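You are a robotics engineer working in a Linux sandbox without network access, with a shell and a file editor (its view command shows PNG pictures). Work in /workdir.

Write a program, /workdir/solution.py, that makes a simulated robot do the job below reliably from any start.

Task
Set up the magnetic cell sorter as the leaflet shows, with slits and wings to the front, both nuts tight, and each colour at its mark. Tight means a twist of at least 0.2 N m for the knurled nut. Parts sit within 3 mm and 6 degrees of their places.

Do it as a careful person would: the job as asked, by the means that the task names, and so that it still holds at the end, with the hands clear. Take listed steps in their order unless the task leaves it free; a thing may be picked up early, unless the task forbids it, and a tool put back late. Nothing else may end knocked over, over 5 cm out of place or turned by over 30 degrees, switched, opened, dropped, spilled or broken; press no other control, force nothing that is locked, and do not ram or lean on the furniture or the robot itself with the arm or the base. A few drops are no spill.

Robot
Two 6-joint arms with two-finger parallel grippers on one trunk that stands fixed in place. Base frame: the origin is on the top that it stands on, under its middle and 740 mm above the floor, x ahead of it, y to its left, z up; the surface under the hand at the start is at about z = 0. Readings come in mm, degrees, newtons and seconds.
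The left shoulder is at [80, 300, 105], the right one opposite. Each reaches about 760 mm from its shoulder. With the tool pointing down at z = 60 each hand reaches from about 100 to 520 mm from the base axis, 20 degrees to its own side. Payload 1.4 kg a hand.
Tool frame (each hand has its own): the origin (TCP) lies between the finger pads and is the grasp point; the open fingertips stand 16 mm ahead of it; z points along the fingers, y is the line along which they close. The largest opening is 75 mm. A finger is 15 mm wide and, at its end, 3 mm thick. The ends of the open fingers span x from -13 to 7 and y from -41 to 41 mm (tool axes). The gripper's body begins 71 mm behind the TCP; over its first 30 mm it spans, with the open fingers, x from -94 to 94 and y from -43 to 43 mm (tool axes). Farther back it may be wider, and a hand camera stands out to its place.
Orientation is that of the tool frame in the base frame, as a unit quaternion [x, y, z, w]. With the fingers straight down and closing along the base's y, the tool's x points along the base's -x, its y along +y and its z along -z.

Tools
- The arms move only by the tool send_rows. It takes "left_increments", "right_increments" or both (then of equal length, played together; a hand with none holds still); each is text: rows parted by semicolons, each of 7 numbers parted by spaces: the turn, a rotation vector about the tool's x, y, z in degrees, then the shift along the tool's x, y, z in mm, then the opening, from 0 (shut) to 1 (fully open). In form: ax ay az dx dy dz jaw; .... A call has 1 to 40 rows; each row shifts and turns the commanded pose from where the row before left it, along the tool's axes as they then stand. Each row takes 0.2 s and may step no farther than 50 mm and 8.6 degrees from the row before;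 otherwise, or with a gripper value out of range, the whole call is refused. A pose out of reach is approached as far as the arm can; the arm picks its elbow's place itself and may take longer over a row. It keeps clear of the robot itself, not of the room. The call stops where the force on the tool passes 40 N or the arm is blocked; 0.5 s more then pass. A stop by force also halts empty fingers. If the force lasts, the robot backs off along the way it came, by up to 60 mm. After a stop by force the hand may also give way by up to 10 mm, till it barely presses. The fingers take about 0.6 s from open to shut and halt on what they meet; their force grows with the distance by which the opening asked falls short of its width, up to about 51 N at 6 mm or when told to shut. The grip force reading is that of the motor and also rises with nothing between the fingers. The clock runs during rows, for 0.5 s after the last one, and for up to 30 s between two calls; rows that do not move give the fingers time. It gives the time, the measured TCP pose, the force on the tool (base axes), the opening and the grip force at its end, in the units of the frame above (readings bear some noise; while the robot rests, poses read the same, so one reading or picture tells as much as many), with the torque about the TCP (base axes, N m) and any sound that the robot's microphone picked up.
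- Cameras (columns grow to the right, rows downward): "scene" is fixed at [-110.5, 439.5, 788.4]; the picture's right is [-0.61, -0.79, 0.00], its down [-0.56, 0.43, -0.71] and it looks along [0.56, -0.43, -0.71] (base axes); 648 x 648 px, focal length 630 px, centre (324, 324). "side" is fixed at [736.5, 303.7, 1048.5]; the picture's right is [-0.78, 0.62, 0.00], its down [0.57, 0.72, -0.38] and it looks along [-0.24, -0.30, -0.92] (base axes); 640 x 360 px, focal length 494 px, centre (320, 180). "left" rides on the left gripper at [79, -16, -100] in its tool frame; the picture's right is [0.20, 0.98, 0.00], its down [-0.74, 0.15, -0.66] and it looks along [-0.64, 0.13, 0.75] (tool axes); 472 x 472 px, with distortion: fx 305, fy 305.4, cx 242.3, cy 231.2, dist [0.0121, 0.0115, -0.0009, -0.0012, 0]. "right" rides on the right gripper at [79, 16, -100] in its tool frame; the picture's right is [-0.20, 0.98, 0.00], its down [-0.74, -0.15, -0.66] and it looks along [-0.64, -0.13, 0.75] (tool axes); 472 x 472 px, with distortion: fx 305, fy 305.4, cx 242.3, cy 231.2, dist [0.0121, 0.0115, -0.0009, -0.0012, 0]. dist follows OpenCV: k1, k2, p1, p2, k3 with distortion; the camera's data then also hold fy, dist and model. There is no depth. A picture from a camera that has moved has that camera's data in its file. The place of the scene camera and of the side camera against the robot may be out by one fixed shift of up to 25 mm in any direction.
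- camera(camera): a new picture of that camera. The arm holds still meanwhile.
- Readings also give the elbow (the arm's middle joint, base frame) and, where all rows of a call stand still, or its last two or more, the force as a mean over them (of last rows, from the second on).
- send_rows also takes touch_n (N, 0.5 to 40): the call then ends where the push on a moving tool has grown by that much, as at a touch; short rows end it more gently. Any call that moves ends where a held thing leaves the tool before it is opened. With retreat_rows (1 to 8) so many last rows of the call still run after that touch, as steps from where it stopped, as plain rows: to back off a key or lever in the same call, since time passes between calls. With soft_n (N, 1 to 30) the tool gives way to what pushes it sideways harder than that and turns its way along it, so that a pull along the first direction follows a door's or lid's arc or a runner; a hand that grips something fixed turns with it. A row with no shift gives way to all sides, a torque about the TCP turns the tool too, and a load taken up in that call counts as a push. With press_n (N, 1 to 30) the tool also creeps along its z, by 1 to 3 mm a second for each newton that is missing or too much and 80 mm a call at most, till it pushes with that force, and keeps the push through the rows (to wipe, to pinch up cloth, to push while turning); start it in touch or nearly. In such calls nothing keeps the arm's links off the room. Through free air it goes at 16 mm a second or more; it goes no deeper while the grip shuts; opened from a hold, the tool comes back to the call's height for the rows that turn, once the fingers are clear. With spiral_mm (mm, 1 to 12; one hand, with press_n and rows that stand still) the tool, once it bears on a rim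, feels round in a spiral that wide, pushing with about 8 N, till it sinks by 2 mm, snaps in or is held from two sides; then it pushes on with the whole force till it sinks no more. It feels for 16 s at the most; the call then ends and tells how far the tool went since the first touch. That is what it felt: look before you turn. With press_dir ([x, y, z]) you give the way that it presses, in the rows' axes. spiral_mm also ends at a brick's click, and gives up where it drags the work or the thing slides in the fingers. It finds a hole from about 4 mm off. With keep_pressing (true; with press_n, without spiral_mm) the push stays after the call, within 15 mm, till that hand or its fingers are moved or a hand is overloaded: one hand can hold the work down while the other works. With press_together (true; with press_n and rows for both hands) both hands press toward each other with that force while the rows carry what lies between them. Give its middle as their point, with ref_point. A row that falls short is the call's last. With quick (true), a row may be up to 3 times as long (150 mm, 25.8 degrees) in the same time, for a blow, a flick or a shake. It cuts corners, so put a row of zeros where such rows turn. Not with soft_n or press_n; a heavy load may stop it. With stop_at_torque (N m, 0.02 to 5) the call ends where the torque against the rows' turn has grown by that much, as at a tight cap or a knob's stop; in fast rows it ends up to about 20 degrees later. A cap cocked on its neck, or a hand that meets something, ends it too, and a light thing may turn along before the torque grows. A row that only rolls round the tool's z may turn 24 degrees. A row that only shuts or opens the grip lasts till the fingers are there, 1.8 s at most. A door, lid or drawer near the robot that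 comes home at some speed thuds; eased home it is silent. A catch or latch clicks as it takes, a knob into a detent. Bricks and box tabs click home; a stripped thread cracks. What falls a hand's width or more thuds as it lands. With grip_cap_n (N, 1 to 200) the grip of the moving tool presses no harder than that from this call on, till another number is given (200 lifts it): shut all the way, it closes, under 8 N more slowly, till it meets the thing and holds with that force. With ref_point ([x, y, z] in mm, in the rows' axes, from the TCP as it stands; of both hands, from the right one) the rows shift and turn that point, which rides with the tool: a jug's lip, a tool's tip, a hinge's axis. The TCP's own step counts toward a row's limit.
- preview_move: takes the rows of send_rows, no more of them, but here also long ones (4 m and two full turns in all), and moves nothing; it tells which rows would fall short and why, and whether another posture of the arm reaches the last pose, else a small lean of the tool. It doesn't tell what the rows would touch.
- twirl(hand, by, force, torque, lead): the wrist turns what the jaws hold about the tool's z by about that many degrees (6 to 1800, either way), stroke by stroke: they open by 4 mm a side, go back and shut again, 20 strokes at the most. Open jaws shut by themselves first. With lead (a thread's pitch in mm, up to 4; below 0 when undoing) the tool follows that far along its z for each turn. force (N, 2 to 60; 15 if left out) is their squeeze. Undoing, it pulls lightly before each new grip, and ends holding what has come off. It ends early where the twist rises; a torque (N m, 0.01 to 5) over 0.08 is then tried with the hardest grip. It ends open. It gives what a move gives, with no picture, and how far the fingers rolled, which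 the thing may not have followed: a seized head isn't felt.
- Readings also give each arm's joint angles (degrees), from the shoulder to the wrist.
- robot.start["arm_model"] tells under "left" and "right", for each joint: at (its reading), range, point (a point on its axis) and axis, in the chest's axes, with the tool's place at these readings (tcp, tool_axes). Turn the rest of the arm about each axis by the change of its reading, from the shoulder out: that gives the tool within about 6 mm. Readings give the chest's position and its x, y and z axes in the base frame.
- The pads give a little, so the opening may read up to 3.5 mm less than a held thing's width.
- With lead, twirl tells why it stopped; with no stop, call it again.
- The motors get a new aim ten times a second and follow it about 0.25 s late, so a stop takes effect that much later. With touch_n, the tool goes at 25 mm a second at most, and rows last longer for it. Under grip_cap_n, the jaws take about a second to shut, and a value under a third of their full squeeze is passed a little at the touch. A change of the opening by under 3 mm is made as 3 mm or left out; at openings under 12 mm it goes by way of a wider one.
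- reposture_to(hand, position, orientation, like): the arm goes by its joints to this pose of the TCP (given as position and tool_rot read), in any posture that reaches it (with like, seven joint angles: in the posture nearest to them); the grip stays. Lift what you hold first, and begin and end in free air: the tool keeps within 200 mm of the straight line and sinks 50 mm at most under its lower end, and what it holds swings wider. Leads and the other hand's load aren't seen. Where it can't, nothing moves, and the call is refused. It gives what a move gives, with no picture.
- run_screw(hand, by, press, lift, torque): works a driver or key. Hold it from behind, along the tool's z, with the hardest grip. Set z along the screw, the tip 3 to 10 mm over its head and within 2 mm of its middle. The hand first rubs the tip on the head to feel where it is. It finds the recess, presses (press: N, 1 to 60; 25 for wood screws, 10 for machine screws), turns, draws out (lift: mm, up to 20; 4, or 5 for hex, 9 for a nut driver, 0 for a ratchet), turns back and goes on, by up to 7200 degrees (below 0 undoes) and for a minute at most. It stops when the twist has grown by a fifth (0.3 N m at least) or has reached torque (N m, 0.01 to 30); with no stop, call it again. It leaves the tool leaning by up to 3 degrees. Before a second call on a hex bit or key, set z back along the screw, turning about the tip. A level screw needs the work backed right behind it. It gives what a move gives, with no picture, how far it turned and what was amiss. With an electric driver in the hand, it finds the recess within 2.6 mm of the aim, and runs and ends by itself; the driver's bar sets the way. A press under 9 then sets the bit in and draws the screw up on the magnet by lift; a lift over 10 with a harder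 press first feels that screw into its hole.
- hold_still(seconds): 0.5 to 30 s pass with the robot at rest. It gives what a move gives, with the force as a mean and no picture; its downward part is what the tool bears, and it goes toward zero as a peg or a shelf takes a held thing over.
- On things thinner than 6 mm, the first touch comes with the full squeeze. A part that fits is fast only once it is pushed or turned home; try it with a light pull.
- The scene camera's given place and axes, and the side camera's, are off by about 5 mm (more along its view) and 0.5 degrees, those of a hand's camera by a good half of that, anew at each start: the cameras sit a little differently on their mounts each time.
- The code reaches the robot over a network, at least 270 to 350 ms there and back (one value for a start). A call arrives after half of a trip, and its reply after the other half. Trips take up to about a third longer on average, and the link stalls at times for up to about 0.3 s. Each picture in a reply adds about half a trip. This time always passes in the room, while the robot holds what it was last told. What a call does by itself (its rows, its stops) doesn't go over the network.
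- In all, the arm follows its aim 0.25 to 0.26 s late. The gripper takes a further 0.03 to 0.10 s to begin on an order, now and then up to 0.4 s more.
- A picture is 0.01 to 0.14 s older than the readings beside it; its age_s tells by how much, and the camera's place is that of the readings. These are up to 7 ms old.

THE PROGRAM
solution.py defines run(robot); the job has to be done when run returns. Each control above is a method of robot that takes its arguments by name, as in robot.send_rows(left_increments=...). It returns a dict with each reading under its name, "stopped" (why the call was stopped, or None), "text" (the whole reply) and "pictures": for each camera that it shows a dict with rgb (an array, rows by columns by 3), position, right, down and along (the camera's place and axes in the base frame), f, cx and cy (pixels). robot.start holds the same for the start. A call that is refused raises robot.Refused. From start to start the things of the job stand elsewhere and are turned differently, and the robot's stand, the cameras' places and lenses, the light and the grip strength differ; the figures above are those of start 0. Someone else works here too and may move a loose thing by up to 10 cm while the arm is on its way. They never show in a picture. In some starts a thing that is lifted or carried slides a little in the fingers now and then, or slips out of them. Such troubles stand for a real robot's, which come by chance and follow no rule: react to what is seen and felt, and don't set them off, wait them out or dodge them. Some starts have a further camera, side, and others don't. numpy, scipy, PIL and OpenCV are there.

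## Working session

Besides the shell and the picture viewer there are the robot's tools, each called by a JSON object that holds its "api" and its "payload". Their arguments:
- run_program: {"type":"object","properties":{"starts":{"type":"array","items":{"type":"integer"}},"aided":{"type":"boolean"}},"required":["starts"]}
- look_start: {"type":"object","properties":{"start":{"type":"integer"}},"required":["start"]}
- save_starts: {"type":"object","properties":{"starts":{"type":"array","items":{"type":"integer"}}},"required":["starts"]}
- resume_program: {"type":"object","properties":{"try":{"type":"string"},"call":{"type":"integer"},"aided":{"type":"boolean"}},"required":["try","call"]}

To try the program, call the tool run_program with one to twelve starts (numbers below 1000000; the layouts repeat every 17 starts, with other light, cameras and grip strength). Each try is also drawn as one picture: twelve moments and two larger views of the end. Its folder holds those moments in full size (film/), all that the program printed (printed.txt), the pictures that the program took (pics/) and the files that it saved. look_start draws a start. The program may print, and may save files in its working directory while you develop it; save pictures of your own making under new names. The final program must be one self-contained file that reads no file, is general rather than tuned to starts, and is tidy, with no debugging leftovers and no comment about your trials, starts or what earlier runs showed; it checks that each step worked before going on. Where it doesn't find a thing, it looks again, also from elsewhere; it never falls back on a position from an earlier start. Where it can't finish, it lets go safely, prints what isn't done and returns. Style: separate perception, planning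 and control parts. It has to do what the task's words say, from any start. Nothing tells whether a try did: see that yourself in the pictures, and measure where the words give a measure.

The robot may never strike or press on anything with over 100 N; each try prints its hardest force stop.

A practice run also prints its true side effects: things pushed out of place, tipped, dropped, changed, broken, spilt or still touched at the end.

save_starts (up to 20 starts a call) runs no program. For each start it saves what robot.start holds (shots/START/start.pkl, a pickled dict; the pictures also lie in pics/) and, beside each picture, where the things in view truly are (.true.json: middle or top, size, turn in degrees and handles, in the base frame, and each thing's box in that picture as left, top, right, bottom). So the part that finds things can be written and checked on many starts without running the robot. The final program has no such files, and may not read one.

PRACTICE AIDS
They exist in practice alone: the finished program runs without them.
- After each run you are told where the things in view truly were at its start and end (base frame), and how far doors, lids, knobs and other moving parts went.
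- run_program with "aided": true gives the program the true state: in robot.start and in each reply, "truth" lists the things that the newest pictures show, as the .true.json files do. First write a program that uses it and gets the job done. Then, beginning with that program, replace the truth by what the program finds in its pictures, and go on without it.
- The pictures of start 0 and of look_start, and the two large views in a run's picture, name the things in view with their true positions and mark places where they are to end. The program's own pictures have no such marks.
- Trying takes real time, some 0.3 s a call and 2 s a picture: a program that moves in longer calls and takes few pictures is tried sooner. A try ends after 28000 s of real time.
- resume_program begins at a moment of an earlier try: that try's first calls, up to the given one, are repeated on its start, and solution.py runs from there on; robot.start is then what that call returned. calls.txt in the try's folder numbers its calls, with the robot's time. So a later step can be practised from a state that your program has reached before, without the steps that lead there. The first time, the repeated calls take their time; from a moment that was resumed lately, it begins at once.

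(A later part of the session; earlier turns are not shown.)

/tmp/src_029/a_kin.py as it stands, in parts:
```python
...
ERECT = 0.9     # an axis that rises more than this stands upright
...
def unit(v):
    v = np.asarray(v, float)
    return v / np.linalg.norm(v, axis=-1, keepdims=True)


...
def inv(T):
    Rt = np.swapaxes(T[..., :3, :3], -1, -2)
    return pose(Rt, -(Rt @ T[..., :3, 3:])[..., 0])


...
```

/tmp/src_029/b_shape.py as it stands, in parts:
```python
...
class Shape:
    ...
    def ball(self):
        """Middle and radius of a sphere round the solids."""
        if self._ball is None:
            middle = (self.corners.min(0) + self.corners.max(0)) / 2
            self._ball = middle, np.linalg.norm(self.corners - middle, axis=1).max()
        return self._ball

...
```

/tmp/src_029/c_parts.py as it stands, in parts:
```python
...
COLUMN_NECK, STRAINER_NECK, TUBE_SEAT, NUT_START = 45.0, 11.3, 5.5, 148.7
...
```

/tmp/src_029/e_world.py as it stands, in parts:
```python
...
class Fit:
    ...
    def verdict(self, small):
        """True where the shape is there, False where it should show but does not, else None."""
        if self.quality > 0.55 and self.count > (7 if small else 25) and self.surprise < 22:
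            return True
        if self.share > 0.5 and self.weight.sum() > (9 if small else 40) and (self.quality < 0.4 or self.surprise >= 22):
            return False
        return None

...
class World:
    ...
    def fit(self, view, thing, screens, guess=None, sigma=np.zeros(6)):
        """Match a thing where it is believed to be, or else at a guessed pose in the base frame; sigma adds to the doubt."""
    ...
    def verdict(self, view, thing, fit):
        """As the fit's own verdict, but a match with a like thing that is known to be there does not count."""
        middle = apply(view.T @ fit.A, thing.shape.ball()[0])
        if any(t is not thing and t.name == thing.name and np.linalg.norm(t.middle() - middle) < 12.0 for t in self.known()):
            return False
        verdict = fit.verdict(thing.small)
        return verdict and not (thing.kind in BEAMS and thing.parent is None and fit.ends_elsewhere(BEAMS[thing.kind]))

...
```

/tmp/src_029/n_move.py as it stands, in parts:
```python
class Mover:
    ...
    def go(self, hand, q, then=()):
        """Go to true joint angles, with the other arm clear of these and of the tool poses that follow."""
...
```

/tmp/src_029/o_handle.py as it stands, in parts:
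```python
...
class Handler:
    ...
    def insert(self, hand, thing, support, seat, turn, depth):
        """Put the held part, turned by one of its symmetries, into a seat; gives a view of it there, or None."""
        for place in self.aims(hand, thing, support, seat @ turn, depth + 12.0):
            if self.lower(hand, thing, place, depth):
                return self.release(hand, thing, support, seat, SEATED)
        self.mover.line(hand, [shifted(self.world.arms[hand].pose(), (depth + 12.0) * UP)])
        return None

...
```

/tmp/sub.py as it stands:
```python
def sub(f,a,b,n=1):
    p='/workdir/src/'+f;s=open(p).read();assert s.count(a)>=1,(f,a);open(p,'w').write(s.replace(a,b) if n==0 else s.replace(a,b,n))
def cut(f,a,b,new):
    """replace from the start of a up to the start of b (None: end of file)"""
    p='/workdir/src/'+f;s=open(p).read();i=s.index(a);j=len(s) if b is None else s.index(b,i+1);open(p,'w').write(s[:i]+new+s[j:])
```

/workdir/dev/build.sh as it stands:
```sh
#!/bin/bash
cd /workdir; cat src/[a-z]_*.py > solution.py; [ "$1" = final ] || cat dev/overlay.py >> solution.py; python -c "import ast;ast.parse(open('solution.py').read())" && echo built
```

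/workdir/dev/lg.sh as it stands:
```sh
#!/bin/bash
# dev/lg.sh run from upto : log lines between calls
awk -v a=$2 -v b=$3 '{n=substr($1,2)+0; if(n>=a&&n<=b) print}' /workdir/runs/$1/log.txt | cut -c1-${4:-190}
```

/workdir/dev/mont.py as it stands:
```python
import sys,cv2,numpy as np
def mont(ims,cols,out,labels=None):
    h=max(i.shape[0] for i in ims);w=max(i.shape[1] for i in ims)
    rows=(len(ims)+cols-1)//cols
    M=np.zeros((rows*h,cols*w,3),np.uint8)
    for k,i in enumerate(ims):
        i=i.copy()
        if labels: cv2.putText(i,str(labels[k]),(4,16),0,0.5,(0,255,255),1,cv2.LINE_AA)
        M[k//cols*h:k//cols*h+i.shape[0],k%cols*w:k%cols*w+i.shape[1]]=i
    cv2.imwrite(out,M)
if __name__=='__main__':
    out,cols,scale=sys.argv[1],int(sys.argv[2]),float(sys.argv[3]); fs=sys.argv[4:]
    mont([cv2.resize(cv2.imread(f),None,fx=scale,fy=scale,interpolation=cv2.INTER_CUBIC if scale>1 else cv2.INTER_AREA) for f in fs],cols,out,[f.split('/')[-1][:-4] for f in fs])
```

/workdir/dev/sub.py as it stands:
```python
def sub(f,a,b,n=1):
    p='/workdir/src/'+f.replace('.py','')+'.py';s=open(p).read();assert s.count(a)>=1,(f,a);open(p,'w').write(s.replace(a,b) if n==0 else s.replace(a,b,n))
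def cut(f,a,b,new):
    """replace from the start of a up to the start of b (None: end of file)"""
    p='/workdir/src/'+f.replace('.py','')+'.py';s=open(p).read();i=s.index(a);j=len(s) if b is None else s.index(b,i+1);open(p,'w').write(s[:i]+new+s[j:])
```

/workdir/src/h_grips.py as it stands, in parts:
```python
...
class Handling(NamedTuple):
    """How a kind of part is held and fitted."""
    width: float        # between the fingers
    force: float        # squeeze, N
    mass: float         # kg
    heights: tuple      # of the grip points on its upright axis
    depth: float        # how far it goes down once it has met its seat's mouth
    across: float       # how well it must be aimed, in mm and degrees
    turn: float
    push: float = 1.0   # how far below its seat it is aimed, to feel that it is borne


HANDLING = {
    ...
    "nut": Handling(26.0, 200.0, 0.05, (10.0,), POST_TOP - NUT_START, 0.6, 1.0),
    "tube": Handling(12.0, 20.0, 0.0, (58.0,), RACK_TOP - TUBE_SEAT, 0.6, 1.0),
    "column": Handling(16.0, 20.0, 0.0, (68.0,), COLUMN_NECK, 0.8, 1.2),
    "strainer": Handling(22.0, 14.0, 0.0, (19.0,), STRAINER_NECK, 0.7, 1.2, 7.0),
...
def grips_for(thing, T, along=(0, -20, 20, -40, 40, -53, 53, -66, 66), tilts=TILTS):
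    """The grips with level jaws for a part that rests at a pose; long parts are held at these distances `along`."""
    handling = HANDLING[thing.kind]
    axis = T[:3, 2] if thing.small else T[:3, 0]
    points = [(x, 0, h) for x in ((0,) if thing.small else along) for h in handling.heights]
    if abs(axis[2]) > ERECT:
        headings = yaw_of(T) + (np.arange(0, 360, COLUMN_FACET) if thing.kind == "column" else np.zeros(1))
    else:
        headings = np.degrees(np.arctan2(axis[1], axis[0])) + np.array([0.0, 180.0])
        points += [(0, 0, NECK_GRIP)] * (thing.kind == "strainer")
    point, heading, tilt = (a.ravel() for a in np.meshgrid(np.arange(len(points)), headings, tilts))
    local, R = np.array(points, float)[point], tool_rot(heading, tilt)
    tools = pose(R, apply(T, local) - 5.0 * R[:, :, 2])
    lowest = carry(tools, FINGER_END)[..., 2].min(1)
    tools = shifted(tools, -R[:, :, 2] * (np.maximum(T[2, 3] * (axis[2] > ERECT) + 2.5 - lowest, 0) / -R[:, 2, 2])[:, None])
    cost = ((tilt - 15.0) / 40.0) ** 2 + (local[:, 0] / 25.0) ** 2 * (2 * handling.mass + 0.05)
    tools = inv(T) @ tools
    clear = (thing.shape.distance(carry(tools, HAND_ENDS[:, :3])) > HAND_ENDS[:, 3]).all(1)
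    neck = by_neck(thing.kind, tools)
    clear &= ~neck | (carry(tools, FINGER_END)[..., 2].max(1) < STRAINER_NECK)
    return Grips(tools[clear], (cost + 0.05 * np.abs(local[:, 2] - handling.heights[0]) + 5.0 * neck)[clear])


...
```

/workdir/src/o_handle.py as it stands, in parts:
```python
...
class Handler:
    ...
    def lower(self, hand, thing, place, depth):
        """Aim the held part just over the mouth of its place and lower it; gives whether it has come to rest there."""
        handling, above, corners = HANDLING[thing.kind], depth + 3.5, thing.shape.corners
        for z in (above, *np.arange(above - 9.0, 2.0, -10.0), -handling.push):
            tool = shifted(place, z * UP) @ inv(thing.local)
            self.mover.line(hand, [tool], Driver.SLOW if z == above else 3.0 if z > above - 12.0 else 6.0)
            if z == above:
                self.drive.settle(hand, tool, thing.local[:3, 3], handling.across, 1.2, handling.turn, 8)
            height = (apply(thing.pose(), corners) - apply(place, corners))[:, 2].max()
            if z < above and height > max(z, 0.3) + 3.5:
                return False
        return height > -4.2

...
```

```bash
cd /workdir && cat src/e_world.py
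```

```text
# ----------------------------------------------- perception: the world model

SEATED = (0.4, 0.4, 0.3, 0.3, 0.3, 0.5)


def resting(shift, turn):
    """The doubt about a thing that lies flat on the table."""
    return (shift, shift, 0.02, 0.01, 0.01, turn)


def levelled(T, z=0.0):
    return flat_pose(*T[:2, 3], yaw_of(T), z)


class Belief:
    """A joint Gaussian over small corrections to everything that is estimated."""

    SIZE = 260

    def __init__(self):
        self.P = np.zeros((self.SIZE, self.SIZE))
        self.owners, self.used = [], 0

    def add(self, owner, size):
        block = slice(self.used, self.used + size)
        self.owners.append((owner, block))
        self.used += size
        return block

    def zeros(self):
        return np.zeros((6, self.SIZE))

    def reset(self, block, sigma):
        self.P[block] = self.P[:, block] = 0
        self.widen(block, sigma)

    def widen(self, block, sigma):
        sigma = np.asarray(sigma, float)
        self.P[block, block] += np.diag(sigma ** 2) if sigma.ndim == 1 else sigma

    def replace(self, block, J):
        """The block's error becomes J times the present errors."""
        self.P[block] = J @ self.P
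        self.P[:, block] = self.P @ J.T

    def update(self, measure, H, g):
        """Take in the likelihood exp(g'y - y'Hy/2), where measure() gives y and its Jacobian."""
        done = np.zeros(self.SIZE)
        for _ in range(4):
            y, J = measure()
            PJ = self.P @ J.T
            K = PJ @ np.linalg.inv(np.eye(len(H)) + H @ J @ PJ)
            step = K @ (g - H @ (y - J @ done)) - done
            for owner, block in self.owners:
                owner.correct(step[block])
            done += step
            if np.abs(step).max() < 0.3:
                break
        self.P -= K @ H @ PJ.T
        self.P = (self.P + self.P.T) / 2


class FixedCamera:
    SIGMA = (14, 14, 14, 0.6, 0.6, 0.6)

    def __init__(self, belief, stated):
        self.belief, self.T, self.block = belief, stated, belief.add(self, 6)
        self.forget()

    def forget(self):
        self.belief.reset(self.block, self.SIGMA)

    def correct(self, step):
        self.T = self.T @ twist(step)

    def camera(self):
        J = self.belief.zeros()
        J[:, self.block] = adjoint(self.T)
        return self.T, J


class ArmModel:
    """Where an arm truly is: its readings plus the errors of its foot, its joints and its camera mount.

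    Each joint has five error terms: offset, gain, give under weight, play, and a part that fades with posture.
    """

    MIDDLE = np.array([20.0, 20.0, 85.0, 60.0, 90.0, 0.0])
    USUAL = np.array([[0, 0.3, -1.0, 0.7, -0.2, 0], [0, 0.27, -0.12, 0, -0.1, 0], [0, 0.05, 0.27, 0.38, 0.6, 0],
                      [-0.11, -0.05, -0.02, -0.02, -0.04, -0.03], [0, 0, 0, 0, 0, 0]], float)
    SPREAD = np.array([[0.6, 0.8, 1.2, 1.8, 1.3, 2.4], [0.1, 0.3, 0.3, 0.4, 0.3, 0.1], [0, 0.1, 0.15, 0.3, 0.4, 0.2],
                       [0.04, 0.03, 0.02, 0.03, 0.04, 0.04], [0.04, 0.04, 0.05, 0.07, 0.07, 0.07]], float)
    USUAL_FOOT, FOOT = (3.0, 0.0, -2.0, 0.0, -1.0, 0.0), (7, 3, 2.5, 0.25, 0.35, 0.3)
    MOUNT = (1.5, 1.5, 3.6, 0.25, 0.2, 0.2)
    PLAY = 0.13

    def __init__(self, belief, hand, reading, camera):
        self.belief, self.hand, self.kin = belief, hand, Kinematics(hand)
        root = pose(p=self.kin.root)
        self.foot, self.terms = root @ twist(self.USUAL_FOOT) @ inv(root), self.USUAL.copy()
        self.stated_mount = inv(reading) @ camera
        self.mount = self.stated_mount
        self.q, self.side = self.kin.inverse(reading)[0], np.zeros(6)
        self.width, self.load, self.mishaps = 75.0, 0.0, np.zeros((0, 4, 4))
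        self.block = belief.add(self, 42)
        self.fading = slice(self.block.stop - 6, self.block.stop)
        self.forget()

    def forget(self):
        self.belief.reset(self.block, np.concatenate([self.FOOT, self.MOUNT, self.SPREAD.ravel()]))

    def correct(self, step):
        root = pose(p=self.kin.root)
        self.foot = self.foot @ root @ twist(step[:6]) @ inv(root)
        self.mount = self.mount @ twist(step[6:12])
        self.terms += step[12:].reshape(5, 6)

    def side_after(self, path):
        """On which side of its play each joint stands after going through these joint angles."""
        side, q = self.side, self.q
        for to in path:
            side, q = np.clip(side + (to - q) / self.PLAY, -1, 1), to
        return side

    def moved(self, q, side):
        keep = np.exp(-np.linalg.norm(q - self.q) / 25.0)
        self.terms[4] *= keep
        self.belief.P[self.fading] *= keep
        self.belief.P[:, self.fading] *= keep
        self.belief.widen(self.fading, self.SPREAD[4] * np.sqrt(1 - keep ** 2))
        self.q, self.side = q, side

    def doubt(self):
        """Allow that the model is farther off than it was thought to be, most of all in this posture."""
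        self.belief.widen(slice(self.block.start + 12, self.block.stop), 0.25 * self.SPREAD.ravel())
        self.belief.widen(self.fading, np.full(6, 0.3))

    def factors(self, q, side):
        return np.array([np.ones(6), (q - self.MIDDLE) / 57.3, self.kin.gravity(q, self.load), side, np.ones(6)])

    def error(self, q, side):
        return (self.terms * self.factors(q, side)).sum(0)

    def true_joints(self):
        return self.q + self.error(self.q, self.side)

    def reading_for(self, q):
        """What the joints read when they truly stand at q."""
        return q - self.error(q - self.terms[0], self.side)

    def pose(self):
        return self.foot @ self.kin.forward(self.true_joints())

    def shyness(self, tools):
        """A cost for poses of the tool that are like those at which something has gone wrong."""
        apart = (tools[..., None, :3, :] - self.mishaps[:, :3]) / (0.4, 0.4, 0.4, 30.0)
        return 6.0 * np.exp(-np.square(apart).sum((-1, -2))).sum(-1)

    def root(self):
        """Where the arm's upright axis stands on the table."""
        return planar(apply(self.foot, self.kin.root))

    def frame(self):
        """The tool's true pose, and how it moves (in the base frame) with each error."""
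        factors = self.factors(self.q, self.side)
        at, along, T = self.kin.axes(self.q + (self.terms * factors).sum(0))
        screws = adjoint(self.foot) @ np.vstack([np.radians(np.cross(at, along)).T, along.T])
        J = self.belief.zeros()
        J[:, self.block] = np.hstack([adjoint(self.foot @ pose(p=self.kin.root)), np.zeros((6, 6))]
                                     + [screws * f for f in factors])
        return self.foot @ T, J

    def camera(self):
        T, J = self.frame()
        J[:, self.block.start + 6:self.block.start + 12] = adjoint(T @ self.mount)
        return T @ self.mount, J


class Thing:
    """A rigid thing whose pose is given in the frame of its parent: the table (None), a thing or an arm."""

    def __init__(self, belief, kind, shape, colour=None):
        self.belief, self.kind, self.shape, self.colour = belief, kind, shape, colour
        self.name = f"{colour} {kind}" if kind in ("tube", "strainer") else kind
        self.parent = self.local = self.origin = None
        self.seated, self.misses = False, 0
        self.block = belief.add(self, 6)

    @property
    def known(self):
        return self.local is not None

    @property
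    def small(self):
        return self.kind in ("tube", "strainer", "nut", "column")

    @property
    def held(self):
        return isinstance(self.parent, ArmModel) or (self.parent is not None and self.parent.held)

    def lineage(self):
        """The things that it rests on, from the table up, and itself."""
        return (self.parent.lineage() if isinstance(self.parent, Thing) else []) + [self]

    def middle(self):
        return apply(self.pose(), self.shape.ball()[0])

    def correct(self, step):
        if self.known and step.any():
            self.local = self.local @ twist(step)

    def pose(self):
        return self.local if self.parent is None else self.parent.pose() @ self.local

    def frame(self):
        T, J = (np.eye(4), self.belief.zeros()) if self.parent is None else self.parent.frame()
        T = T @ self.local
        J[:, self.block] = adjoint(T)
        return T, J

    def put(self, parent, local, sigma):
        """Start afresh from a pose; sigma is given along the parent's axes."""
        self.parent, self.local = parent, np.array(local, float)
        self.belief.reset(self.block, np.zeros(6))
        self.loosen(sigma)

    def loosen(self, sigma):
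        turn = adjoint(pose(self.local[:3, :3].T))
        self.belief.widen(self.block, turn @ np.diag(np.square(sigma, dtype=float)) @ turn.T)

    def hand_to(self, parent):
        """Keep the pose, but from now on move with another parent."""
        T, J = self.frame()
        P, JP = (np.eye(4), self.belief.zeros()) if parent is None else parent.frame()
        self.belief.replace(self.block, adjoint(inv(T)) @ (J - JP))
        self.parent, self.local = parent, inv(P) @ T


def relative(frame, of):
    """The pose of one frame in another, with the Jacobian along its own axes."""
    (C, JC), (T, JT) = frame(), of()
    return inv(C) @ T, adjoint(inv(T)) @ (JT - JC)


class Fit:
    """A shape's outline matched to the edges of a picture, from a pose A (camera frame) with covariance S."""

    NOISE, NUISANCE = 0.45, np.array([0.15, 0.15, 0.2, 0.35])

    def __init__(self, picture, shape, A, S, shown):
        self.picture, self.shape, self.A, self.shown = picture, shape, A, shown
        self.S = S + np.diag([1e-4] * 6)
        self.start, self.weight = A, np.zeros(0)
        self.quality = self.count = self.share = self.surprise = 0.0
        if self.choose_points():
            doubt = self.doubt(self.S)
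            if doubt > 1.3:
                doubt = self.search()
            for reach in [r for r in (9.0, 6.0, 4.0) if r < 3.5 * doubt] + [3.0, 2.0, 2.0]:
                if reach > 2.0 and not self.choose_points():
                    break
                self.refine(reach)

    def choose_points(self):
        points = self.shape.outline(inv(self.A)[:3, 3])
        self.points = points[self.shown(self.A, points[:, :3])]
        self.share = len(self.points) / max(len(points), 1)
        if len(self.points) < 8:
            self.quality = self.count = 0.0
            return False
        self.linearise()
        return True

    def linearise(self):
        R, P = self.A[:3, :3], self.points
        X = apply(self.A, P[:, :3])
        self.uv, self.n = self.picture.normals(X, P[:, 3:6] @ R.T, P[:, 6:9] @ R.T)
        self.J = self.slopes(X, P[:, :3], self.n)
        self.weight = P[:, 12] * np.clip(Shape.STEP * self.picture.f[0] / X[:, 2] / 3.0, 0.3, 1.3)

    def slopes(self, X, P, n):
        """Pixels moved along n for each small motion of the shape."""
        nf = n * self.picture.f
        g = np.column_stack([nf / X[:, 2:], -(nf * X[:, :2]).sum(1) / X[:, 2] ** 2]) @ self.A[:3, :3]
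        return np.hstack([g, np.radians(np.cross(P, g))])

    def doubt(self, S):
        return float(np.sqrt(np.percentile(((self.J @ S) * self.J).sum(1), 85)))

    def search(self):
        """Slide the outline over the picture to where it agrees best; gives the doubt that is left, in pixels."""
        middle = np.tile(self.points[:, :3].mean(0), (2, 1))
        J = self.slopes(apply(self.A, middle), middle, np.eye(2))
        spread = J @ self.S @ J.T + 0.5 * np.eye(2)
        radius = min(3.2 * np.sqrt(np.linalg.eigvalsh(spread)[1]), 40.0)
        steps = np.arange(-16, 17) * max(1.0, radius / 16)
        shifts = np.stack(np.meshgrid(steps, steps), -1).reshape(-1, 2)
        far = ((shifts @ np.linalg.inv(spread)) * shifts).sum(1)
        shifts, far = shifts[far < 11], far[far < 11]
        some = slice(None, None, len(self.uv) // 110 + 1)
        score = self.weight[some] @ self.picture.agreement(self.uv[some], self.n[some], self.points[some, 9:12], shifts)
        gain = self.S @ J.T @ np.linalg.inv(spread)
        self.A = self.A @ twist(gain @ shifts[(score / self.weight[some].sum() - 0.004 * far).argmax()])
        return self.doubt(self.S - gain @ J @ self.S)

    def refine(self, reach):
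        self.linearise()
        offset, clear, lighter = self.picture.edges(self.uv, self.n, self.points[:, 9:12], reach)
        J = np.column_stack([self.J, self.n, np.ones(len(offset)), lighter])
        prior = np.zeros((10, 10))
        prior[:6, :6], prior[6:, 6:] = np.linalg.inv(self.S), np.diag(self.NUISANCE ** -2)
        away = np.concatenate([untwist(inv(self.start) @ self.A), np.zeros(4)])
        x = np.zeros(10)
        for scale in (0.6, 0.35, 0.25):
            w = self.weight * clear / (1 + ((offset - J @ x) / (scale * reach)) ** 2) ** 1.5 / self.NOISE ** 2
            H, g = J.T @ (J * w[:, None]), J.T @ (w * offset)
            x = np.linalg.solve(H + prior, g - prior @ away)
        self.A = self.A @ twist(x[:6])
        self.residual, self.used = offset - J @ x, w
        self.count = self.weight @ (clear * (np.abs(self.residual) < 1.0))
        self.quality = self.count / self.weight.sum()
        self.surprise = float((away + x)[:6] @ prior[:6, :6] @ (away + x)[:6])
        spare = H[:6, 6:] @ np.linalg.inv((H + prior)[6:, 6:])
        self.H = H[:6, :6] - spare @ H[6:, :6]
        self.g = g[:6] - spare @ g[6:] - self.H @ x[:6]

    def verdict(self, small):
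        """True where the shape is there, False where it should show but does not, else None."""
        if self.quality > 0.55 and self.count > (7 if small else 25) and self.surprise < 22:
            return True
        if self.share > 0.5 and self.weight.sum() > (9 if small else 40) and (self.quality < 0.4 or self.surprise >= 22):
            return False
        return None

    def ends_elsewhere(self, colour):
        """Whether a beam's colour stops short of an end or goes on past it; its holes also match one hole along."""
        (x, y, z), eye = self.shape.corners.max(0), inv(self.A)[:3, 3]
        for end, past in product((-1, 1), (False, True)):
            P = np.array([(end * (x + along), side * (y - 6.0), z) for along in ((11, 16, 21) if past else (-6, -11, -16)) for side in (-1, 1)])
            P = P[self.shown(self.A, P) & ~(past & self.shape.hides(eye, 2 * P - eye, 4.0))]
            if len(P) > 2:
                column, row = self.picture.project(apply(self.A, P)).round().astype(int).T
                if (self.picture.mask(colour, 0.25 if past else 0.12)[row, column] == past).all():
                    return True
        return False

    def score(self):
        """Matched outline less unmatched outline."""
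        return self.count * (2 - 1 / self.quality) if self.quality else -np.inf

    def likelihood(self):
        """Information and gradient about the fitted pose, allowing for flaws in the shape."""
        middle, radius = self.shape.ball()
        flaws = np.diag(np.square([0.12] * 3 + [min(0.4, 12.0 / radius)] * 3))
        depth = (middle - inv(self.A)[:3, 3]) * min(0.02, 0.5 / radius)
        flaws[:3, :3] += np.outer(depth, depth)
        soften = np.linalg.inv(np.eye(6) + self.H @ flaws)
        H = soften @ self.H
        return (H + H.T) / 2, soften @ self.g


class View:
    """A picture, and how the arms stood when it was taken."""

    def __init__(self, picture, stance):
        self.picture, self.name, self.stance, self.T = picture, picture.name, stance, picture.stated
        self.verdict, self.screens = {}, []


class World:
    """The estimate of the arms, the cameras and the things on the table."""

    NUDGE, SWAY = resting(3.0, 2.0), (5.0, 5.0, 5.0, 0.8, 0.8, 2.0)

    def __init__(self, start):
        self.belief = belief = Belief()
        pictures = {name: Picture(name, data) for name, data in start["pictures"].items()}
        self.arms = {hand: ArmModel(belief, hand, read_pose(start, hand), pictures[hand].stated) for hand in HANDS}
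        self.cameras = {name: self.arms.get(name) or FixedCamera(belief, p.stated) for name, p in pictures.items()}
        self.greys = {}
        self.stand, self.rack = Thing(belief, "stand", stand_shape()), Thing(belief, "rack", rack_shape())
        self.bar = Thing(belief, "bar", bar_shape())
        self.nuts = [Thing(belief, "nut", nut_shape()) for _ in range(2)]
        self.tubes = [Thing(belief, "tube", tube_shape(c), c) for c in COLOURS]
        self.columns = [Thing(belief, "column", column_shape()) for _ in range(4)]
        self.strainers = [Thing(belief, "strainer", strainer_shape(c), c) for c in COLOURS]
        self.tube_holder = Thing(belief, "tube holder", holder_shape(-18.7, 18.7, 29.1))
        self.column_holder = Thing(belief, "column holder", holder_shape(-14.6, 21.3, 49.2))
        self.spare_holder = Thing(belief, "spare holder", holder_shape(-19.0, 19.0, 16.0, True))
        self.leaflet = Thing(belief, "leaflet", leaflet_shape())
        self.things = [self.stand, self.bar, self.rack, self.column_holder, self.tube_holder, self.spare_holder,
                       *self.tubes, *self.strainers, *self.nuts, *self.columns, self.leaflet]
        self.ground = np.zeros((0, 3))
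        self.table = np.array([(x, y, 0.0) for x in (40, 80) for y in (-280, 280)])
        for arm in self.arms.values():
            self.claim(arm.kin.spheres(arm.q)[0], 58.0)
            self.claim([arm.kin.root], 115.0)

    def claim(self, points, margin):
        """Count the room round these points as part of the work place."""
        ring = margin * axis_rot(2, np.arange(0, 360, 30))[:, :, 0]
        ground = np.vstack([self.ground, (np.asarray(points)[:, None] + ring).reshape(-1, 3)])
        self.ground = ground[ConvexHull(ground[:, :2]).vertices]

    def inland(self, points):
        """How far points lie inside what is known to be table."""
        edge = ConvexHull(self.table[:, :2]).equations
        return -(points[..., :2] @ edge[:, :2].T + edge[:, 2]).max(-1)

    def known(self):
        return [t for t in self.things if t.known]

    def held_by(self, hand):
        return next((t for t in self.things if t.parent is self.arms[hand]), None)

    def view(self, name, data):
        picture = Picture(name, data)
        if name in self.arms:
            arm = self.arms[name]
            arm.moved(arm.kin.inverse(picture.stated @ inv(arm.stated_mount))[0], arm.side)
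        view = View(picture, self.stance())
        view.T = self.cameras[name].camera()[0]
        grey = picture.table_colour(view.T)
        if grey is not None:
            self.greys[name] = grey
        picture.balance(self.greys.get(name, np.full(3, Picture.GREY)))
        return view

    def stance(self):
        return {hand: (arm.q, arm.side, arm.width, arm.load) for hand, arm in self.arms.items()}

    def assume(self, stance):
        for hand, (q, side, width, load) in stance.items():
            arm = self.arms[hand]
            arm.moved(q, side)
            arm.width, arm.load = width, load

    @contextmanager
    def meanwhile(self):
        """For work on earlier views; afterwards the arms' models stand as the arms do."""
        stance = self.stance()
        yield
        self.assume(stance)

    def recall(self, view):
        """Put the arms' models back to how they stood for a view."""
        self.assume(view.stance)
        view.T = self.cameras[view.name].camera()[0]

    def screens(self, view):
        """Everything that can hide something in a view: (thing, shape, pose in the camera's frame)."""
        back = inv(view.T)
        found = [(t, t.shape, back @ t.pose()) for t in self.known()]
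        for hand, arm in self.arms.items():
            found.append((arm, gripper_shape(round(arm.width)), back @ arm.pose()))
            if hand != view.name:
                found.append((arm, limb_shape(arm.kin, arm.true_joints()), back @ arm.foot))
        return [(owner, shape, inv(A), apply(A, shape.ball()[0]), shape.ball()[1]) for owner, shape, A in found]

    @staticmethod
    def clear(picture, screens, X, but=None):
        """Which points (camera frame) lie in the picture with nothing in front of them."""
        ok = picture.sees(X)
        rays, depth = unit(X), np.linalg.norm(X, axis=1)
        for owner, shape, back, middle, radius in screens:
            along = rays @ middle
            near = ok & (middle @ middle - along ** 2 < (radius + 3) ** 2) & (along - radius < depth)
            if owner is not but and near.any():
                ok[near] = ~shape.hides(back[:3, 3], apply(back, X[near]), 1.0)
        return ok

    def shown(self, view, thing, screens):
        return lambda A, P: (self.clear(view.picture, screens, apply(A, P), thing)
                             & ~thing.shape.hides(inv(A)[:3, 3], P, -0.4))

    def fit(self, view, thing, screens, guess=None, sigma=np.zeros(6)):
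        """Match a thing where it is believed to be, or else at a guessed pose in the base frame; sigma adds to the doubt."""
        camera = self.cameras[view.name].camera
        A, J = relative(camera, thing.frame if guess is None else lambda: (guess, self.belief.zeros()))
        S = 2.0 * J @ self.belief.P @ J.T
        if guess is not None:
            S[:2] = S[:, :2] = 0
        turn = adjoint(pose((view.T @ A)[:3, :3].T))
        return Fit(view.picture, thing.shape, A, S + turn @ np.diag(np.square(sigma, dtype=float)) @ turn.T,
                   self.shown(view, thing, screens))

    def verdict(self, view, thing, fit):
        """As the fit's own verdict, but a match with a like thing that is known to be there does not count."""
        middle = apply(view.T @ fit.A, thing.shape.ball()[0])
        if any(t is not thing and t.name == thing.name and np.linalg.norm(t.middle() - middle) < 12.0 for t in self.known()):
            return False
        verdict = fit.verdict(thing.small)
        return verdict and not (thing.kind in BEAMS and thing.parent is None and fit.ends_elsewhere(BEAMS[thing.kind]))

    def follow(self, view, thing, screens):
        """Match a thing where it is believed to be, or a little off that where it shows clearly that it or the hand is."""
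        fit = self.fit(view, thing, screens)
        if view.name in HANDS and thing.parent is None and fit.share > 0.3 and (fit.quality < 0.7 or fit.surprise > 14.0):
            for sigma in (self.NUDGE,) if thing.small else (self.NUDGE, self.SWAY):
                wide = self.fit(view, thing, screens, sigma=sigma)
                if self.verdict(view, thing, wide) and wide.quality > max(0.7, fit.quality + (0.15 if fit.surprise < 14.0 else -0.05)):
                    thing.loosen(self.NUDGE)
                    if sigma is self.SWAY:
                        self.arms[view.name].doubt()
                    return wide
        return fit

    def plausible(self, view, thing, fit):
        """Whether a match that was found without the belief's help agrees with it."""
        A, J = relative(self.cameras[view.name].camera, thing.frame)
        H, y = fit.likelihood()[0], untwist(inv(fit.A) @ A)
        return y @ np.linalg.solve(np.eye(6) + 2.0 * H @ J @ self.belief.P @ J.T, H @ y) < 25

    def accept(self, view, thing, fit):
        camera = self.cameras[view.name].camera

        def measure():
            A, J = relative(camera, thing.frame)
            return untwist(inv(fit.A) @ A), J

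        self.belief.update(measure, *fit.likelihood())
        view.T = camera()[0]

    def sight_fingers(self, view):
        """The open fingers tell how the hand's camera sits on its mount."""
        arm = self.arms.get(view.name)
        if arm is not None and arm.width > 74:
            A, J = relative(arm.camera, arm.frame)
            fit = Fit(view.picture, gripper_shape(75), A, 2.0 * J @ self.belief.P @ J.T,
                      lambda A, P: view.picture.sees(apply(A, P)))
            if fit.quality > 0.6:
                self.accept(view, arm, fit)

    def observe(self, view, things):
        """Take in what a view shows of these things; gives for each True (seen), False (not there) or None."""
        self.recall(view)
        verdict, screens = {}, None
        for thing in things:
            if thing.known:
                screens = screens or self.screens(view)
                fit = self.follow(view, thing, screens)
                verdict[thing] = self.verdict(view, thing, fit)
                if verdict[thing]:
                    before = view.T
                    self.accept(view, thing, fit)
                    screens = screens if np.abs(untwist(inv(before) @ view.T)).max() < 0.3 else None
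        return verdict
```

```bash
cd /workdir && cat dev/overlay.py | head -120; grep -n "holder_slot(\"column\"" src/*.py; cat dev/rp.py | head -80
```

```text
# ================= development overlay (not part of the program) =================
import pickle, io, zlib, builtins, traceback, time as _time, os
class P_(pickle.Pickler):
    def persistent_id(s,o):
        if isinstance(o,Tap): return 'TAP'
        return o.__name__ if isinstance(o,type) and globals().get(o.__name__) is o else None
class U_(pickle.Unpickler):
    def persistent_load(s,n): return globals()[n]
def dumps(o):
    b=io.BytesIO();P_(b).dump(o);return zlib.compress(b.getvalue(),1)
def loads(f): return U_(io.BytesIO(zlib.decompress(open(f,'rb').read()))).load()
TAP=None
class Tap:
    def __init__(s,robot,record=True):
        s.robot,s.start,s.Refused,s.n,s.t,s.truth=robot,robot.start,robot.Refused,0,robot.start['time_s'],None
        s.log=open('log.txt' if record else os.devnull,'w',buffering=1);s.rec=open('replies.pkl' if record else os.devnull,'wb');s.keep('start',{},robot.start)
    def keep(s,name,kw,r):
        if 'pictures' in r: r=dict(r,pictures={c:dict(p,rgb=cv2.imencode('.png',np.asarray(p['rgb']))[1] if name=='start' else None) for c,p in r['pictures'].items()})
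        pickle.dump((name,kw,r),s.rec);s.rec.flush()
    def __getattr__(s,name):
        def call(**kw):
            try: r=getattr(s.robot,name)(**kw)
            except s.Refused as e: s.keep(name,kw,{'refused':str(e)});s.n+=1;note('REFUSED',name,e);raise
            s.n+=1;s.t=r.get('time_s',s.t);s.keep(name,kw,r)
            if r.get('truth'): s.truth=r['truth']
            if r.get('stopped') or 'out of reach' in r.get('text',''): note('STOP',r.get('stopped') or 'out of reach')
            if 'sound' in r.get('text','').lower(): note('SOUND',[l for l in r['text'].split('\n') if 'sound' in l.lower()])
            return r
        return call
def note(*a): builtins.print('[%d %.0fs]'%(TAP.n,TAP.t),*a,file=TAP.log)
def print(*a):
    note('>>',*a)
    if not str(a[0]).startswith(('Taking','Tight','Laying','Drawing','Moving','Setting')): builtins.print('[%d]'%TAP.n,*a)
def _f(v,n=1): return '('+' '.join('%.*f'%(n,x) for x in np.ravel(v))+')'
NAMES={'stand':'sorter stand','rack':'collecting rack','bar':'magnet bar','tube':'collecting tube','column':'separation column','strainer':'cell strainer','nut':'knurled nut'}
def versus(t):
    T=TAP.truth;T=T['things'] if isinstance(T,dict) else T
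    c=[x for x in T or () if x['name']==NAMES.get(t.kind)]
    if not c or not t.known: return ''
    m=t.middle();x=min(c,key=lambda x:np.linalg.norm(m-x['centre']))
    return 'err%s'%_f(m-x['centre'],0)+('' if t.kind in('tube','nut','strainer') else ' yaw %.0f'%wrap(yaw_of(t.pose())-x['yaw']))+(' TILT %d'%x['tilt'] if x['tilt']>3 else '')
def wrapm(cls,name,before=None,after=None):
    f=getattr(cls,name)
    def g(s,*a,**k):
        if before: before(s,*a,**k)
        r=f(s,*a,**k)
        if after: after(s,r,*a,**k)
        return r
    setattr(cls,name,g)
def _look(s,v,cam):
    w=s.world;h=[t for t in w.things if t.parent in w.arms.values()] or [t for t in [JOB.handler.touched] if t]
    note('  look',cam,'seen',sum(x is True for x in v.verdict.values()),'missed',[t.name for t,x in v.verdict.items() if x is False],'|',*['%s %s %s'%(t.name,v.verdict.get(t),versus(t)) for t in h+[w.stand]*(w.stand not in h)],*[_f(t.local[:3,3]) for t in h if t.known and (t.held or t.kind=='nut')])
wrapm(Scout,'look',after=_look)
def _tilt(T): return np.degrees(np.arccos(np.clip(-T[2,2],-1,1)))
wrapm(Handler,'grasp',before=lambda s,h,t,g,*a,**k:note(' grasp',h,t.name,_f(t.middle(),0),'tilt %.0f'%_tilt(t.pose()@g),'grip',_f(g[:3,3],0),'q',_f(s.drive.joints(h,t.pose()@g),0)))
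wrapm(Handler,'shut',after=lambda s,r,h,w,f:note('  shut %.1f'%s.world.arms[h].width))
wrapm(Handler,'lay',before=lambda s,h,t,p:note(' lay',t.name,_f(p[:2,3],0),'yaw %.0f'%yaw_of(p)))
wrapm(Handler,'lower',after=lambda s,r,h,t,p,d:note('  lower',r,_f(untwist(inv(p)@t.pose())),'F',_f(s.drive.reply[h+'_wrist_force'],0),'q',_f(s.world.arms[h].q,0)))
wrapm(Handler,'tow',before=lambda s,t:note(' tow',t.hand,t.post,_f(t.track[0][:2,3],0),'%.0f'%yaw_of(t.track[0]),'->',_f(t.track[-1][:2,3],0),'%.0f'%yaw_of(t.track[-1])))
wrapm(Handler,'drag',after=lambda s,r,h,T:note('  drag miss',_f(s.drive.miss(h,T[-1])),'F',_f(s.drive.reply[h+'_wrist_force'],0)))
wrapm(Handler,'rake',before=lambda s,t,p:note(' rake',p.hand,t.name,'gripped' if p.gripped else 'tip','tilt %.0f'%_tilt(p.tools[0]),_f(p.track[0][:2,3],0),'%.0f'%yaw_of(p.track[0]),'->',_f(p.track[-1][:2,3],0),'%.0f'%yaw_of(p.track[-1])))
wrapm(Driver,'settle',after=lambda s,r,h,T,point=(0,0,0),*a,**k:None if r else note('  unsettled',_f(s.miss(h,T,point))))
wrapm(Scout,'locate',after=lambda s,r,t,*a:note(' locate',t.name,r,*((_f(t.pose()[:3,3],0),'yaw %.0f up %.2f'%(yaw_of(t.pose()),t.pose()[2,2]),versus(t)) if t.known else ())))
wrapm(Tightener,'wrench',after=lambda s,r,h,*a:note('  wrench',r,'%.2f'%s.torque(h)))
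wrapm(Mover,'travel',after=lambda s,r,h,q:None if r else note('  no way',h,_f(s.world.arms[h].q,0),_f(q,0)))
def _survey(s,r):
    note('survey: unknown',[t.name for t in s.world.things if not t.known],*['%s %s'%(t.name,versus(t)) for t in (s.world.stand,s.world.rack,s.world.bar)],'lying',[t.name for t in s.world.known() if t.pose()[2,2]<.7])
wrapm(Scout,'survey',after=_survey)
wrapm(Job,'recover',before=lambda s,e:None if isinstance(e,(Trouble,TAP.Refused)) else (note('BUG',''.join(traceback.format_exception(e))),builtins.print('BUG',''.join(traceback.format_exception(e))[-500:])))
wrapm(Handler,'scrape',after=lambda s,r,h,t,p:note('  scraped',_f(t.pose()[:2,3],0),'%.0f'%yaw_of(t.pose()),versus(t),'F',_f(s.drive.reply[h+'_wrist_force'],0)))
def _save(s,*a):
    if TAP.record and TAP.n!=getattr(s,'saved',None):
        s.saved=TAP.n;s.drive.reply={k:v for k,v in s.drive.reply.items() if k!='pictures'};open('st%d.pkl'%TAP.n,'wb').write(dumps(s))
wrapm(Job,'step',before=_save)
_Job_init=Job.__init__
def _init(s,robot):
    global JOB
    JOB=s;_Job_init(s,robot)
Job.__init__=_init
_run=run
def run(robot,record=True):
    global TAP,JOB
    TAP=Tap(robot,record);TAP.record=record;t0=_time.process_time()
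    try:
        if robot.start['time_s']>0:
            f=open('/workdir/dev/resume.txt').read().split();JOB=loads(f[0]);TAP.n=JOB.saved;JOB.drive.robot=TAP;open('resumed.txt','w').write(f[0]) if record else 0
            JOB.MOST_STEPS=int(f[1]) if len(f)>1 else 160
            JOB.work()
            if len(f)<2: JOB.finish()
        else: _run(TAP)
    except Exception:
        if not record: raise
        note(traceback.format_exc());builtins.print(traceback.format_exc()[-700:])
    builtins.print('calls',TAP.n,'time %.0f cpu %.0f'%(TAP.t,_time.process_time()-t0))
src/f_find.py:240:                    fit = Fit(view.picture, columns[i].shape, block.A @ ways[k] @ holder_slot("column", i),
src/f_find.py:245:                column.put(holder, holder_slot("column", i), (0.3, 0.3, 0.1, 0.4, 0.4, 1.5))
"""replay tools: exec this; R(run) -> replies; job=replay(run,upto,frm) re-runs the program offline on the recorded replies"""
import sys,pickle,json,os,glob,time
for f in sorted(glob.glob(os.environ.get('SRC','/workdir/src')+'/[a-y]_*.py'))+['/workdir/dev/overlay.py']: exec(compile(open(f).read(),f,'exec'))
np.set_printoptions(precision=2,suppress=True,linewidth=200);sys.path.insert(0,'/workdir/dev')
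from mont import mont
exec(open('/workdir/dev/plan.py').read())
P=builtins.print
ArmModel.mishaps=np.zeros((0,4,4))
def rdir(run): return glob.glob('/workdir/runs/'+run)[0] if '*' in run else '/workdir/runs/'+run
def R(run):
    d=rdir(run);L=[];f=open(d+'/replies.pkl','rb')
    try:
        while True: L.append(pickle.load(f))
    except EOFError: pass
    base=int(open(d+'/resumed.txt').read().split('/st')[-1][:-4]) if os.path.exists(d+'/resumed.txt') else 0
    pics=sorted(glob.glob(d+'/pics/*.png'),key=lambda p:int(os.path.basename(p).split('_')[0]));cams=[k for k,e in enumerate(L) if e[0]=='camera']
    assert len(pics)>=len(cams),(len(pics),len(cams))
    for k,p in zip(cams,pics[len(pics)-len(cams):]):
        c=L[k][1]['camera'];assert p.endswith(c+'.png');L[k][2]['file']=p
    return {base+k:e for k,e in enumerate(L)}
def with_rgb(e):
    name,kw,r=e
    if name=='start': return dict(r,pictures={c:dict(p,rgb=cv2.imdecode(p['rgb'],1)) for c,p in r['pictures'].items()})
    if name=='camera': return dict(r,pictures={kw['camera']:dict(r['pictures'][kw['camera']],rgb=cv2.imread(r['file'])[...,::-1].copy())})
    return r
class Halt(BaseException): pass
class Refused(Exception): pass
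class Player:
    Refused=Refused
    def __init__(s,L,n,upto): s.L,s.n,s.upto=L,n,upto;s.start=with_rgb(L[min(L)])
    def __getattr__(s,name):
        def call(**kw):
            s.n+=1
            if s.n>s.upto or s.n not in s.L: raise Halt()
            e=s.L[s.n]
            if e[0]!=name or e[1].get('camera')!=kw.get('camera'): P('diverged at',s.n,name,e[0]);raise Halt()
            if 'refused' in e[2]: raise s.Refused(e[2]['refused'])
            return with_rgb(e)
        return call
VIEWS={}
wrapm(Driver,'picture',after=lambda s,v,c:VIEWS.__setitem__(TAP.n,v))
def state(run,upto):
    n=max([k for k in (int(os.path.basename(p)[2:-4]) for p in glob.glob(rdir(run)+'/st*.pkl')) if k<upto],default=0)
    return n,loads(rdir(run)+'/st%d.pkl'%n) if n else None
def replay(run,upto,frm=None,log=False):
    global TAP,JOB
    L=R(run);n=0 if frm==0 else max([k for k in (int(os.path.basename(p)[2:-4]) for p in glob.glob(rdir(run)+'/st*.pkl')) if k<(frm or upto-1)+1],default=0)
    TAP=Tap(Player(L,n,upto),False);TAP.record=False;TAP.n=n;VIEWS.clear()
    if log: TAP.log=sys.stdout
    try:
        if n: JOB=loads(rdir(run)+'/st%d.pkl'%n);JOB.drive.robot=TAP;JOB.work()
        else: _run(TAP)
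    except Halt: pass
    return JOB
def shown(w,v,things,scale=2,crop=True):
    """picture with the believed outline (magenta) and matched points (green: fits, red: not)"""
    w.recall(v);im=cv2.resize(v.picture.rgb.clip(0,255).astype(np.uint8)[...,::-1],None,fx=scale,fy=scale,interpolation=cv2.INTER_CUBIC);sc=w.screens(v);txt=[];U=[]
    for t in things:
        f=w.fit(v,t,sc);txt.append('%s q%.2f n%.0f sh%.2f w%.0f su%.0f'%(t.name,f.quality,f.count,f.share,f.weight.sum(),f.surprise))
        if hasattr(f,'residual') and len(f.residual)==len(f.points):
            for p in v.picture.project(apply(f.start,f.points[:,:3])): cv2.circle(im,tuple(((p+.5)*scale).astype(int).tolist()),0,(255,0,255),-1)
            for p,r,u in zip(f.uv,f.residual,f.used): cv2.circle(im,tuple(((p+.5)*scale).astype(int).tolist()),1,(0,255,0) if abs(r)<1 and u>.5 else (0,0,255),-1)
            U.append(f.uv)
    if crop and U:
        U=np.vstack(U)*scale;c=(U.min(0)+U.max(0))/2;h=max(np.ptp(U,axis=0).max()/2+25,60);im=cv2.getRectSubPix(im,(int(2*h),int(2*h)),tuple(c.tolist()))
    im=cv2.resize(im,(420,int(420*im.shape[0]/im.shape[1])),interpolation=cv2.INTER_AREA)
    for k,s in enumerate(txt): cv2.putText(im,s,(3,34+14*k),0,.42,(0,255,255),1,cv2.LINE_AA)
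    return im
```

```bash
cd /workdir && cat > /tmp/e1.py <<'EOF'
import sys; sys.path.insert(0,'dev')
from sub import sub,cut
sub('h_grips','''    push: float = 1.0   # how far below its seat it is aimed, to feel that it is borne
''','''    push: float = 1.0   # how far below its seat it is aimed, to feel that it is borne
    guided: float = 0.0     # from how high over its seat it slides home by itself
''')
sub('h_grips','''RACK_TOP - TUBE_SEAT, 0.6, 1.0),''','''RACK_TOP - TUBE_SEAT, 0.6, 1.0, guided=16.0),''')
sub('h_grips','''COLUMN_NECK, 0.8, 1.2),''','''COLUMN_NECK, 0.8, 1.2, guided=20.5),''')
sub('o_handle','''            if z < above and height > max(z, 0.3) + 3.5:
                return False
''','''            if z < above and height > max(z, 0.3) + 3.5:
                return height < handling.guided
''')
sub('o_handle','''gives whether it has come to rest there."""''','''gives whether it may be let go."""''')
sub('f_find','(0.3, 0.3, 0.1, 0.4, 0.4, 1.5))','(0.3, 0.3, 0.1, 0.4, 0.4, 0.3))')
sub('e_world','''        verdict = fit.verdict(thing.small)
        return verdict and''','''        verdict = fit.verdict(thing.small)
        if verdict is False and thing.kind == "tube" and abs(unit(inv(fit.start)[:3, 3] - thing.shape.ball()[0])[2]) > 0.97:
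            return None     # seen end on, it shows too little
        return verdict and''')
sub('h_grips','''(2 * handling.mass + 0.05)
''','''(2 * handling.mass + 0.05)
    cost += 3.0 * (thing.kind == "tube") * (axis[2] > ERECT) * (tilt < -22.0)    # the hand's camera would see it end on
''')
EOF
python /tmp/e1.py; dev/lg.sh 029_start64 595 640 200; ls runs/029_start64/st*.pkl | tr '\n' ' ' | sed 's#runs/029_start64/##g'
```

```text
[595 1168s]   shut 15.8
[599 1176s]   look right seen 7 missed [] | column True err(-3 2 -1) yaw -0 stand True err(-3 3 -0) yaw -0 (35.6 0.3 64.0)
[606 1188s]   lower True (0.8 1.2 0.0 0.0 -0.2 0.2) F (-1 -0 -2) q (26 -4 100 53 107 26)
[610 1196s]   look right seen 9 missed [] | column True err(-3 2 -1) yaw -1 stand True err(-3 3 -0) yaw -0
[610 1196s] >> Taking the column.
[610 1196s]  grasp right column (288 -395 52) tilt 30 grip (-3 -0 72) q (-11 -5 121 63 120 84)
[612 1200s]   look right seen 7 missed [] | column True err(-2 5 0) yaw -0 stand None err(-3 3 -0) yaw -0
[614 1205s]   shut 15.8
[618 1215s]   look right seen 10 missed [] | column True err(-2 2 -0) yaw -0 stand True err(-3 3 -0) yaw -0 (34.8 0.1 63.5)
[624 1227s]   lower False (-0.1 0.4 17.1 0.7 -0.8 -0.1) F (-0 1 4) q (32 -14 106 56 111 31)
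[626 1229s]   look right seen 9 missed [] | column True err(-0 2 -0) yaw -0 TILT 5 stand True err(-3 3 -0) yaw -0 (34.5 0.1 63.7)
[628 1234s]   look left seen 13 missed [] | column None err(-1 2 0) yaw -0 TILT 5 stand True err(-3 3 -0) yaw -0 (34.5 0.1 63.7)
[635 1250s]   lower False (-0.1 0.3 19.4 0.9 -1.0 0.1) F (-0 2 5) q (33 -16 108 55 113 32)
[637 1252s]   look right seen 9 missed [] | column True err(-0 2 -0) yaw -0 TILT 7 stand True err(-3 3 -0) yaw -0 (35.8 0.2 63.3)
st0.pkl st104.pkl st111.pkl st126.pkl st133.pkl st149.pkl st157.pkl st169.pkl st187.pkl st197.pkl st230.pkl st238.pkl st250.pkl st36.pkl st389.pkl st396.pkl st407.pkl st56.pkl st570.pkl st577.pkl st590.pkl st597.pkl st610.pkl st616.pkl st64.pkl st675.pkl st699.pkl st706.pkl st735.pkl st742.pkl st767.pkl st776.pkl st789.pkl st796.pkl st807.pkl st815.pkl st82.pkl st826.pkl st835.pkl st845.pkl st852.pkl st90.pkl 
```

```bash
cd /workdir && dev/build.sh && echo "/workdir/runs/029_start64/st610.pkl 4" > dev/resume.txt
```

```text
built
```

{"api": "resume_program", "payload": {"try": "029_start64", "call": 610, "aided": true}}

```text
start 64: the program ran to its end; ended at 1293 s after 53 calls; force stops 0; side effects: none; picture: runs/030_start64/film.png
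truly, at the start (base frame, mm): sorter stand middle [359.0, -177.0, 77.0], turned -7.0 degrees; collecting rack middle [102.0, -144.0, 18.0], turned -22.0 degrees; magnet bar middle [163.0, 85.0, 15.0], turned -150.0 degrees; collecting tube middle [201.0, -493.0, 42.0], turned -68.0 degrees; separation column middle [296.0, -354.0, 52.0], turned -96.0 degrees; cell strainer middle [415.0, -322.0, 14.0], turned -68.0 degrees; collecting tube middle [168.0, -411.0, 42.0], turned -68.0 degrees; separation column middle [291.0, -397.0, 52.0], turned -96.0 degrees; cell strainer middle [80.0, -584.0, 14.0], turned 86.0 degrees; collecting tube middle [217.0, -534.0, 42.0], turned -68.0 degrees; separation column middle [287.0, -441.0, 52.0], turned -96.0 degrees; cell strainer middle [519.0, -317.0, 14.0], turned 61.0 degrees; collecting tube middle [184.0, -452.0, 42.0], turned -68.0 degrees; separation column middle [282.0, -485.0, 52.0], turned -96.0 degrees; cell strainer middle [457.0, -472.0, 14.0], turned 73.0 degrees; knurled nut middle [360.0, 65.0, 8.0], turned -89.0 degrees
truly, at the end (base frame, mm): sorter stand middle [359.0, -177.0, 77.0], turned -6.0 degrees; collecting rack middle [358.0, -179.0, 31.0], turned -6.0 degrees; magnet bar middle [360.0, -175.0, 127.0], turned -7.0 degrees; collecting tube middle [299.0, -172.0, 56.0], turned -6.0 degrees; separation column middle [300.0, -177.0, 144.0], turned -7.0 degrees; cell strainer middle [415.0, -322.0, 14.0], turned -68.0 degrees; collecting tube middle [339.0, -176.0, 56.0], turned -16.0 degrees; separation column middle [339.0, -181.0, 144.0], turned -7.0 degrees; cell strainer middle [80.0, -584.0, 14.0], turned 86.0 degrees; collecting tube middle [378.0, -181.0, 56.0], turned 54.0 degrees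; separation column middle [419.0, -191.0, 144.0], turned -7.0 degrees; cell strainer middle [519.0, -317.0, 14.0], turned 61.0 degrees; collecting tube middle [418.0, -185.0, 56.0], turned -66.0 degrees; separation column middle [378.0, -186.0, 144.0], turned -5.0 degrees; cell strainer middle [457.0, -472.0, 14.0], turned 73.0 degrees; knurled nut middle [458.0, -177.0, 150.0], turned -96.0 degrees
calls 663 time 1292 cpu 2
```

```bash
cd /workdir; dev/lg.sh 030_start64 595 700 200
```

```text
[610 1196s] >> Taking the column.
[610 1196s]  grasp right column (288 -395 52) tilt 30 grip (-3 -0 72) q (-11 -5 121 63 120 84)
[612 1200s]   look right seen 7 missed [] | column True err(-2 5 0) yaw -0 stand None err(-3 3 -0) yaw -0
[616 1208s]   shut 15.8
[620 1216s]   look right seen 10 missed [] | column True err(-4 2 0) yaw 0 stand True err(-3 3 -0) yaw -0 (35.7 0.1 63.6)
[627 1227s]   lower False (1.3 1.3 45.3 0.4 -0.7 0.1) F (2 2 5) q (32 -11 97 63 111 31)
[629 1230s]   look right seen 9 missed [] | column True err(-2 2 0) yaw 1 TILT 5 stand True err(-3 3 -0) yaw -0 (35.7 0.1 63.6)
[631 1234s]   look left seen 13 missed [] | column None err(-2 2 0) yaw 1 TILT 5 stand True err(-3 3 -0) yaw -0 (35.7 0.1 63.6)
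[639 1253s]   lower True (0.7 0.3 0.7 0.0 -0.2 -0.0) F (2 2 1) q (30 -10 104 58 108 31)
[643 1258s]   look right seen 10 missed [] | column True err(-4 2 -1) yaw 1 stand True err(-3 3 0) yaw -0
[643 1258s] >> Taking the column.
[643 1258s]  grasp right column (293 -349 52) tilt 30 grip (-2 -2 72) q (-2 -15 130 50 115 54)
[645 1261s]   look right seen 6 missed [] | column True err(-4 5 -0) yaw -0 stand None err(-3 3 0) yaw -0
[648 1268s]   shut 15.8
[652 1275s]   look right seen 12 missed [] | column True err(-8 -0 -1) yaw 0 stand True err(-3 3 -0) yaw -0 (36.3 0.2 62.3)
[659 1288s]   lower True (-2.7 -1.4 -0.1 0.1 -0.1 0.0) F (0 1 3) q (28 -19 113 54 90 -3)
[663 1292s]   look right seen 12 missed [] | column True err(-5 2 -1) yaw 1 stand True err(-3 3 -0) yaw -0
```

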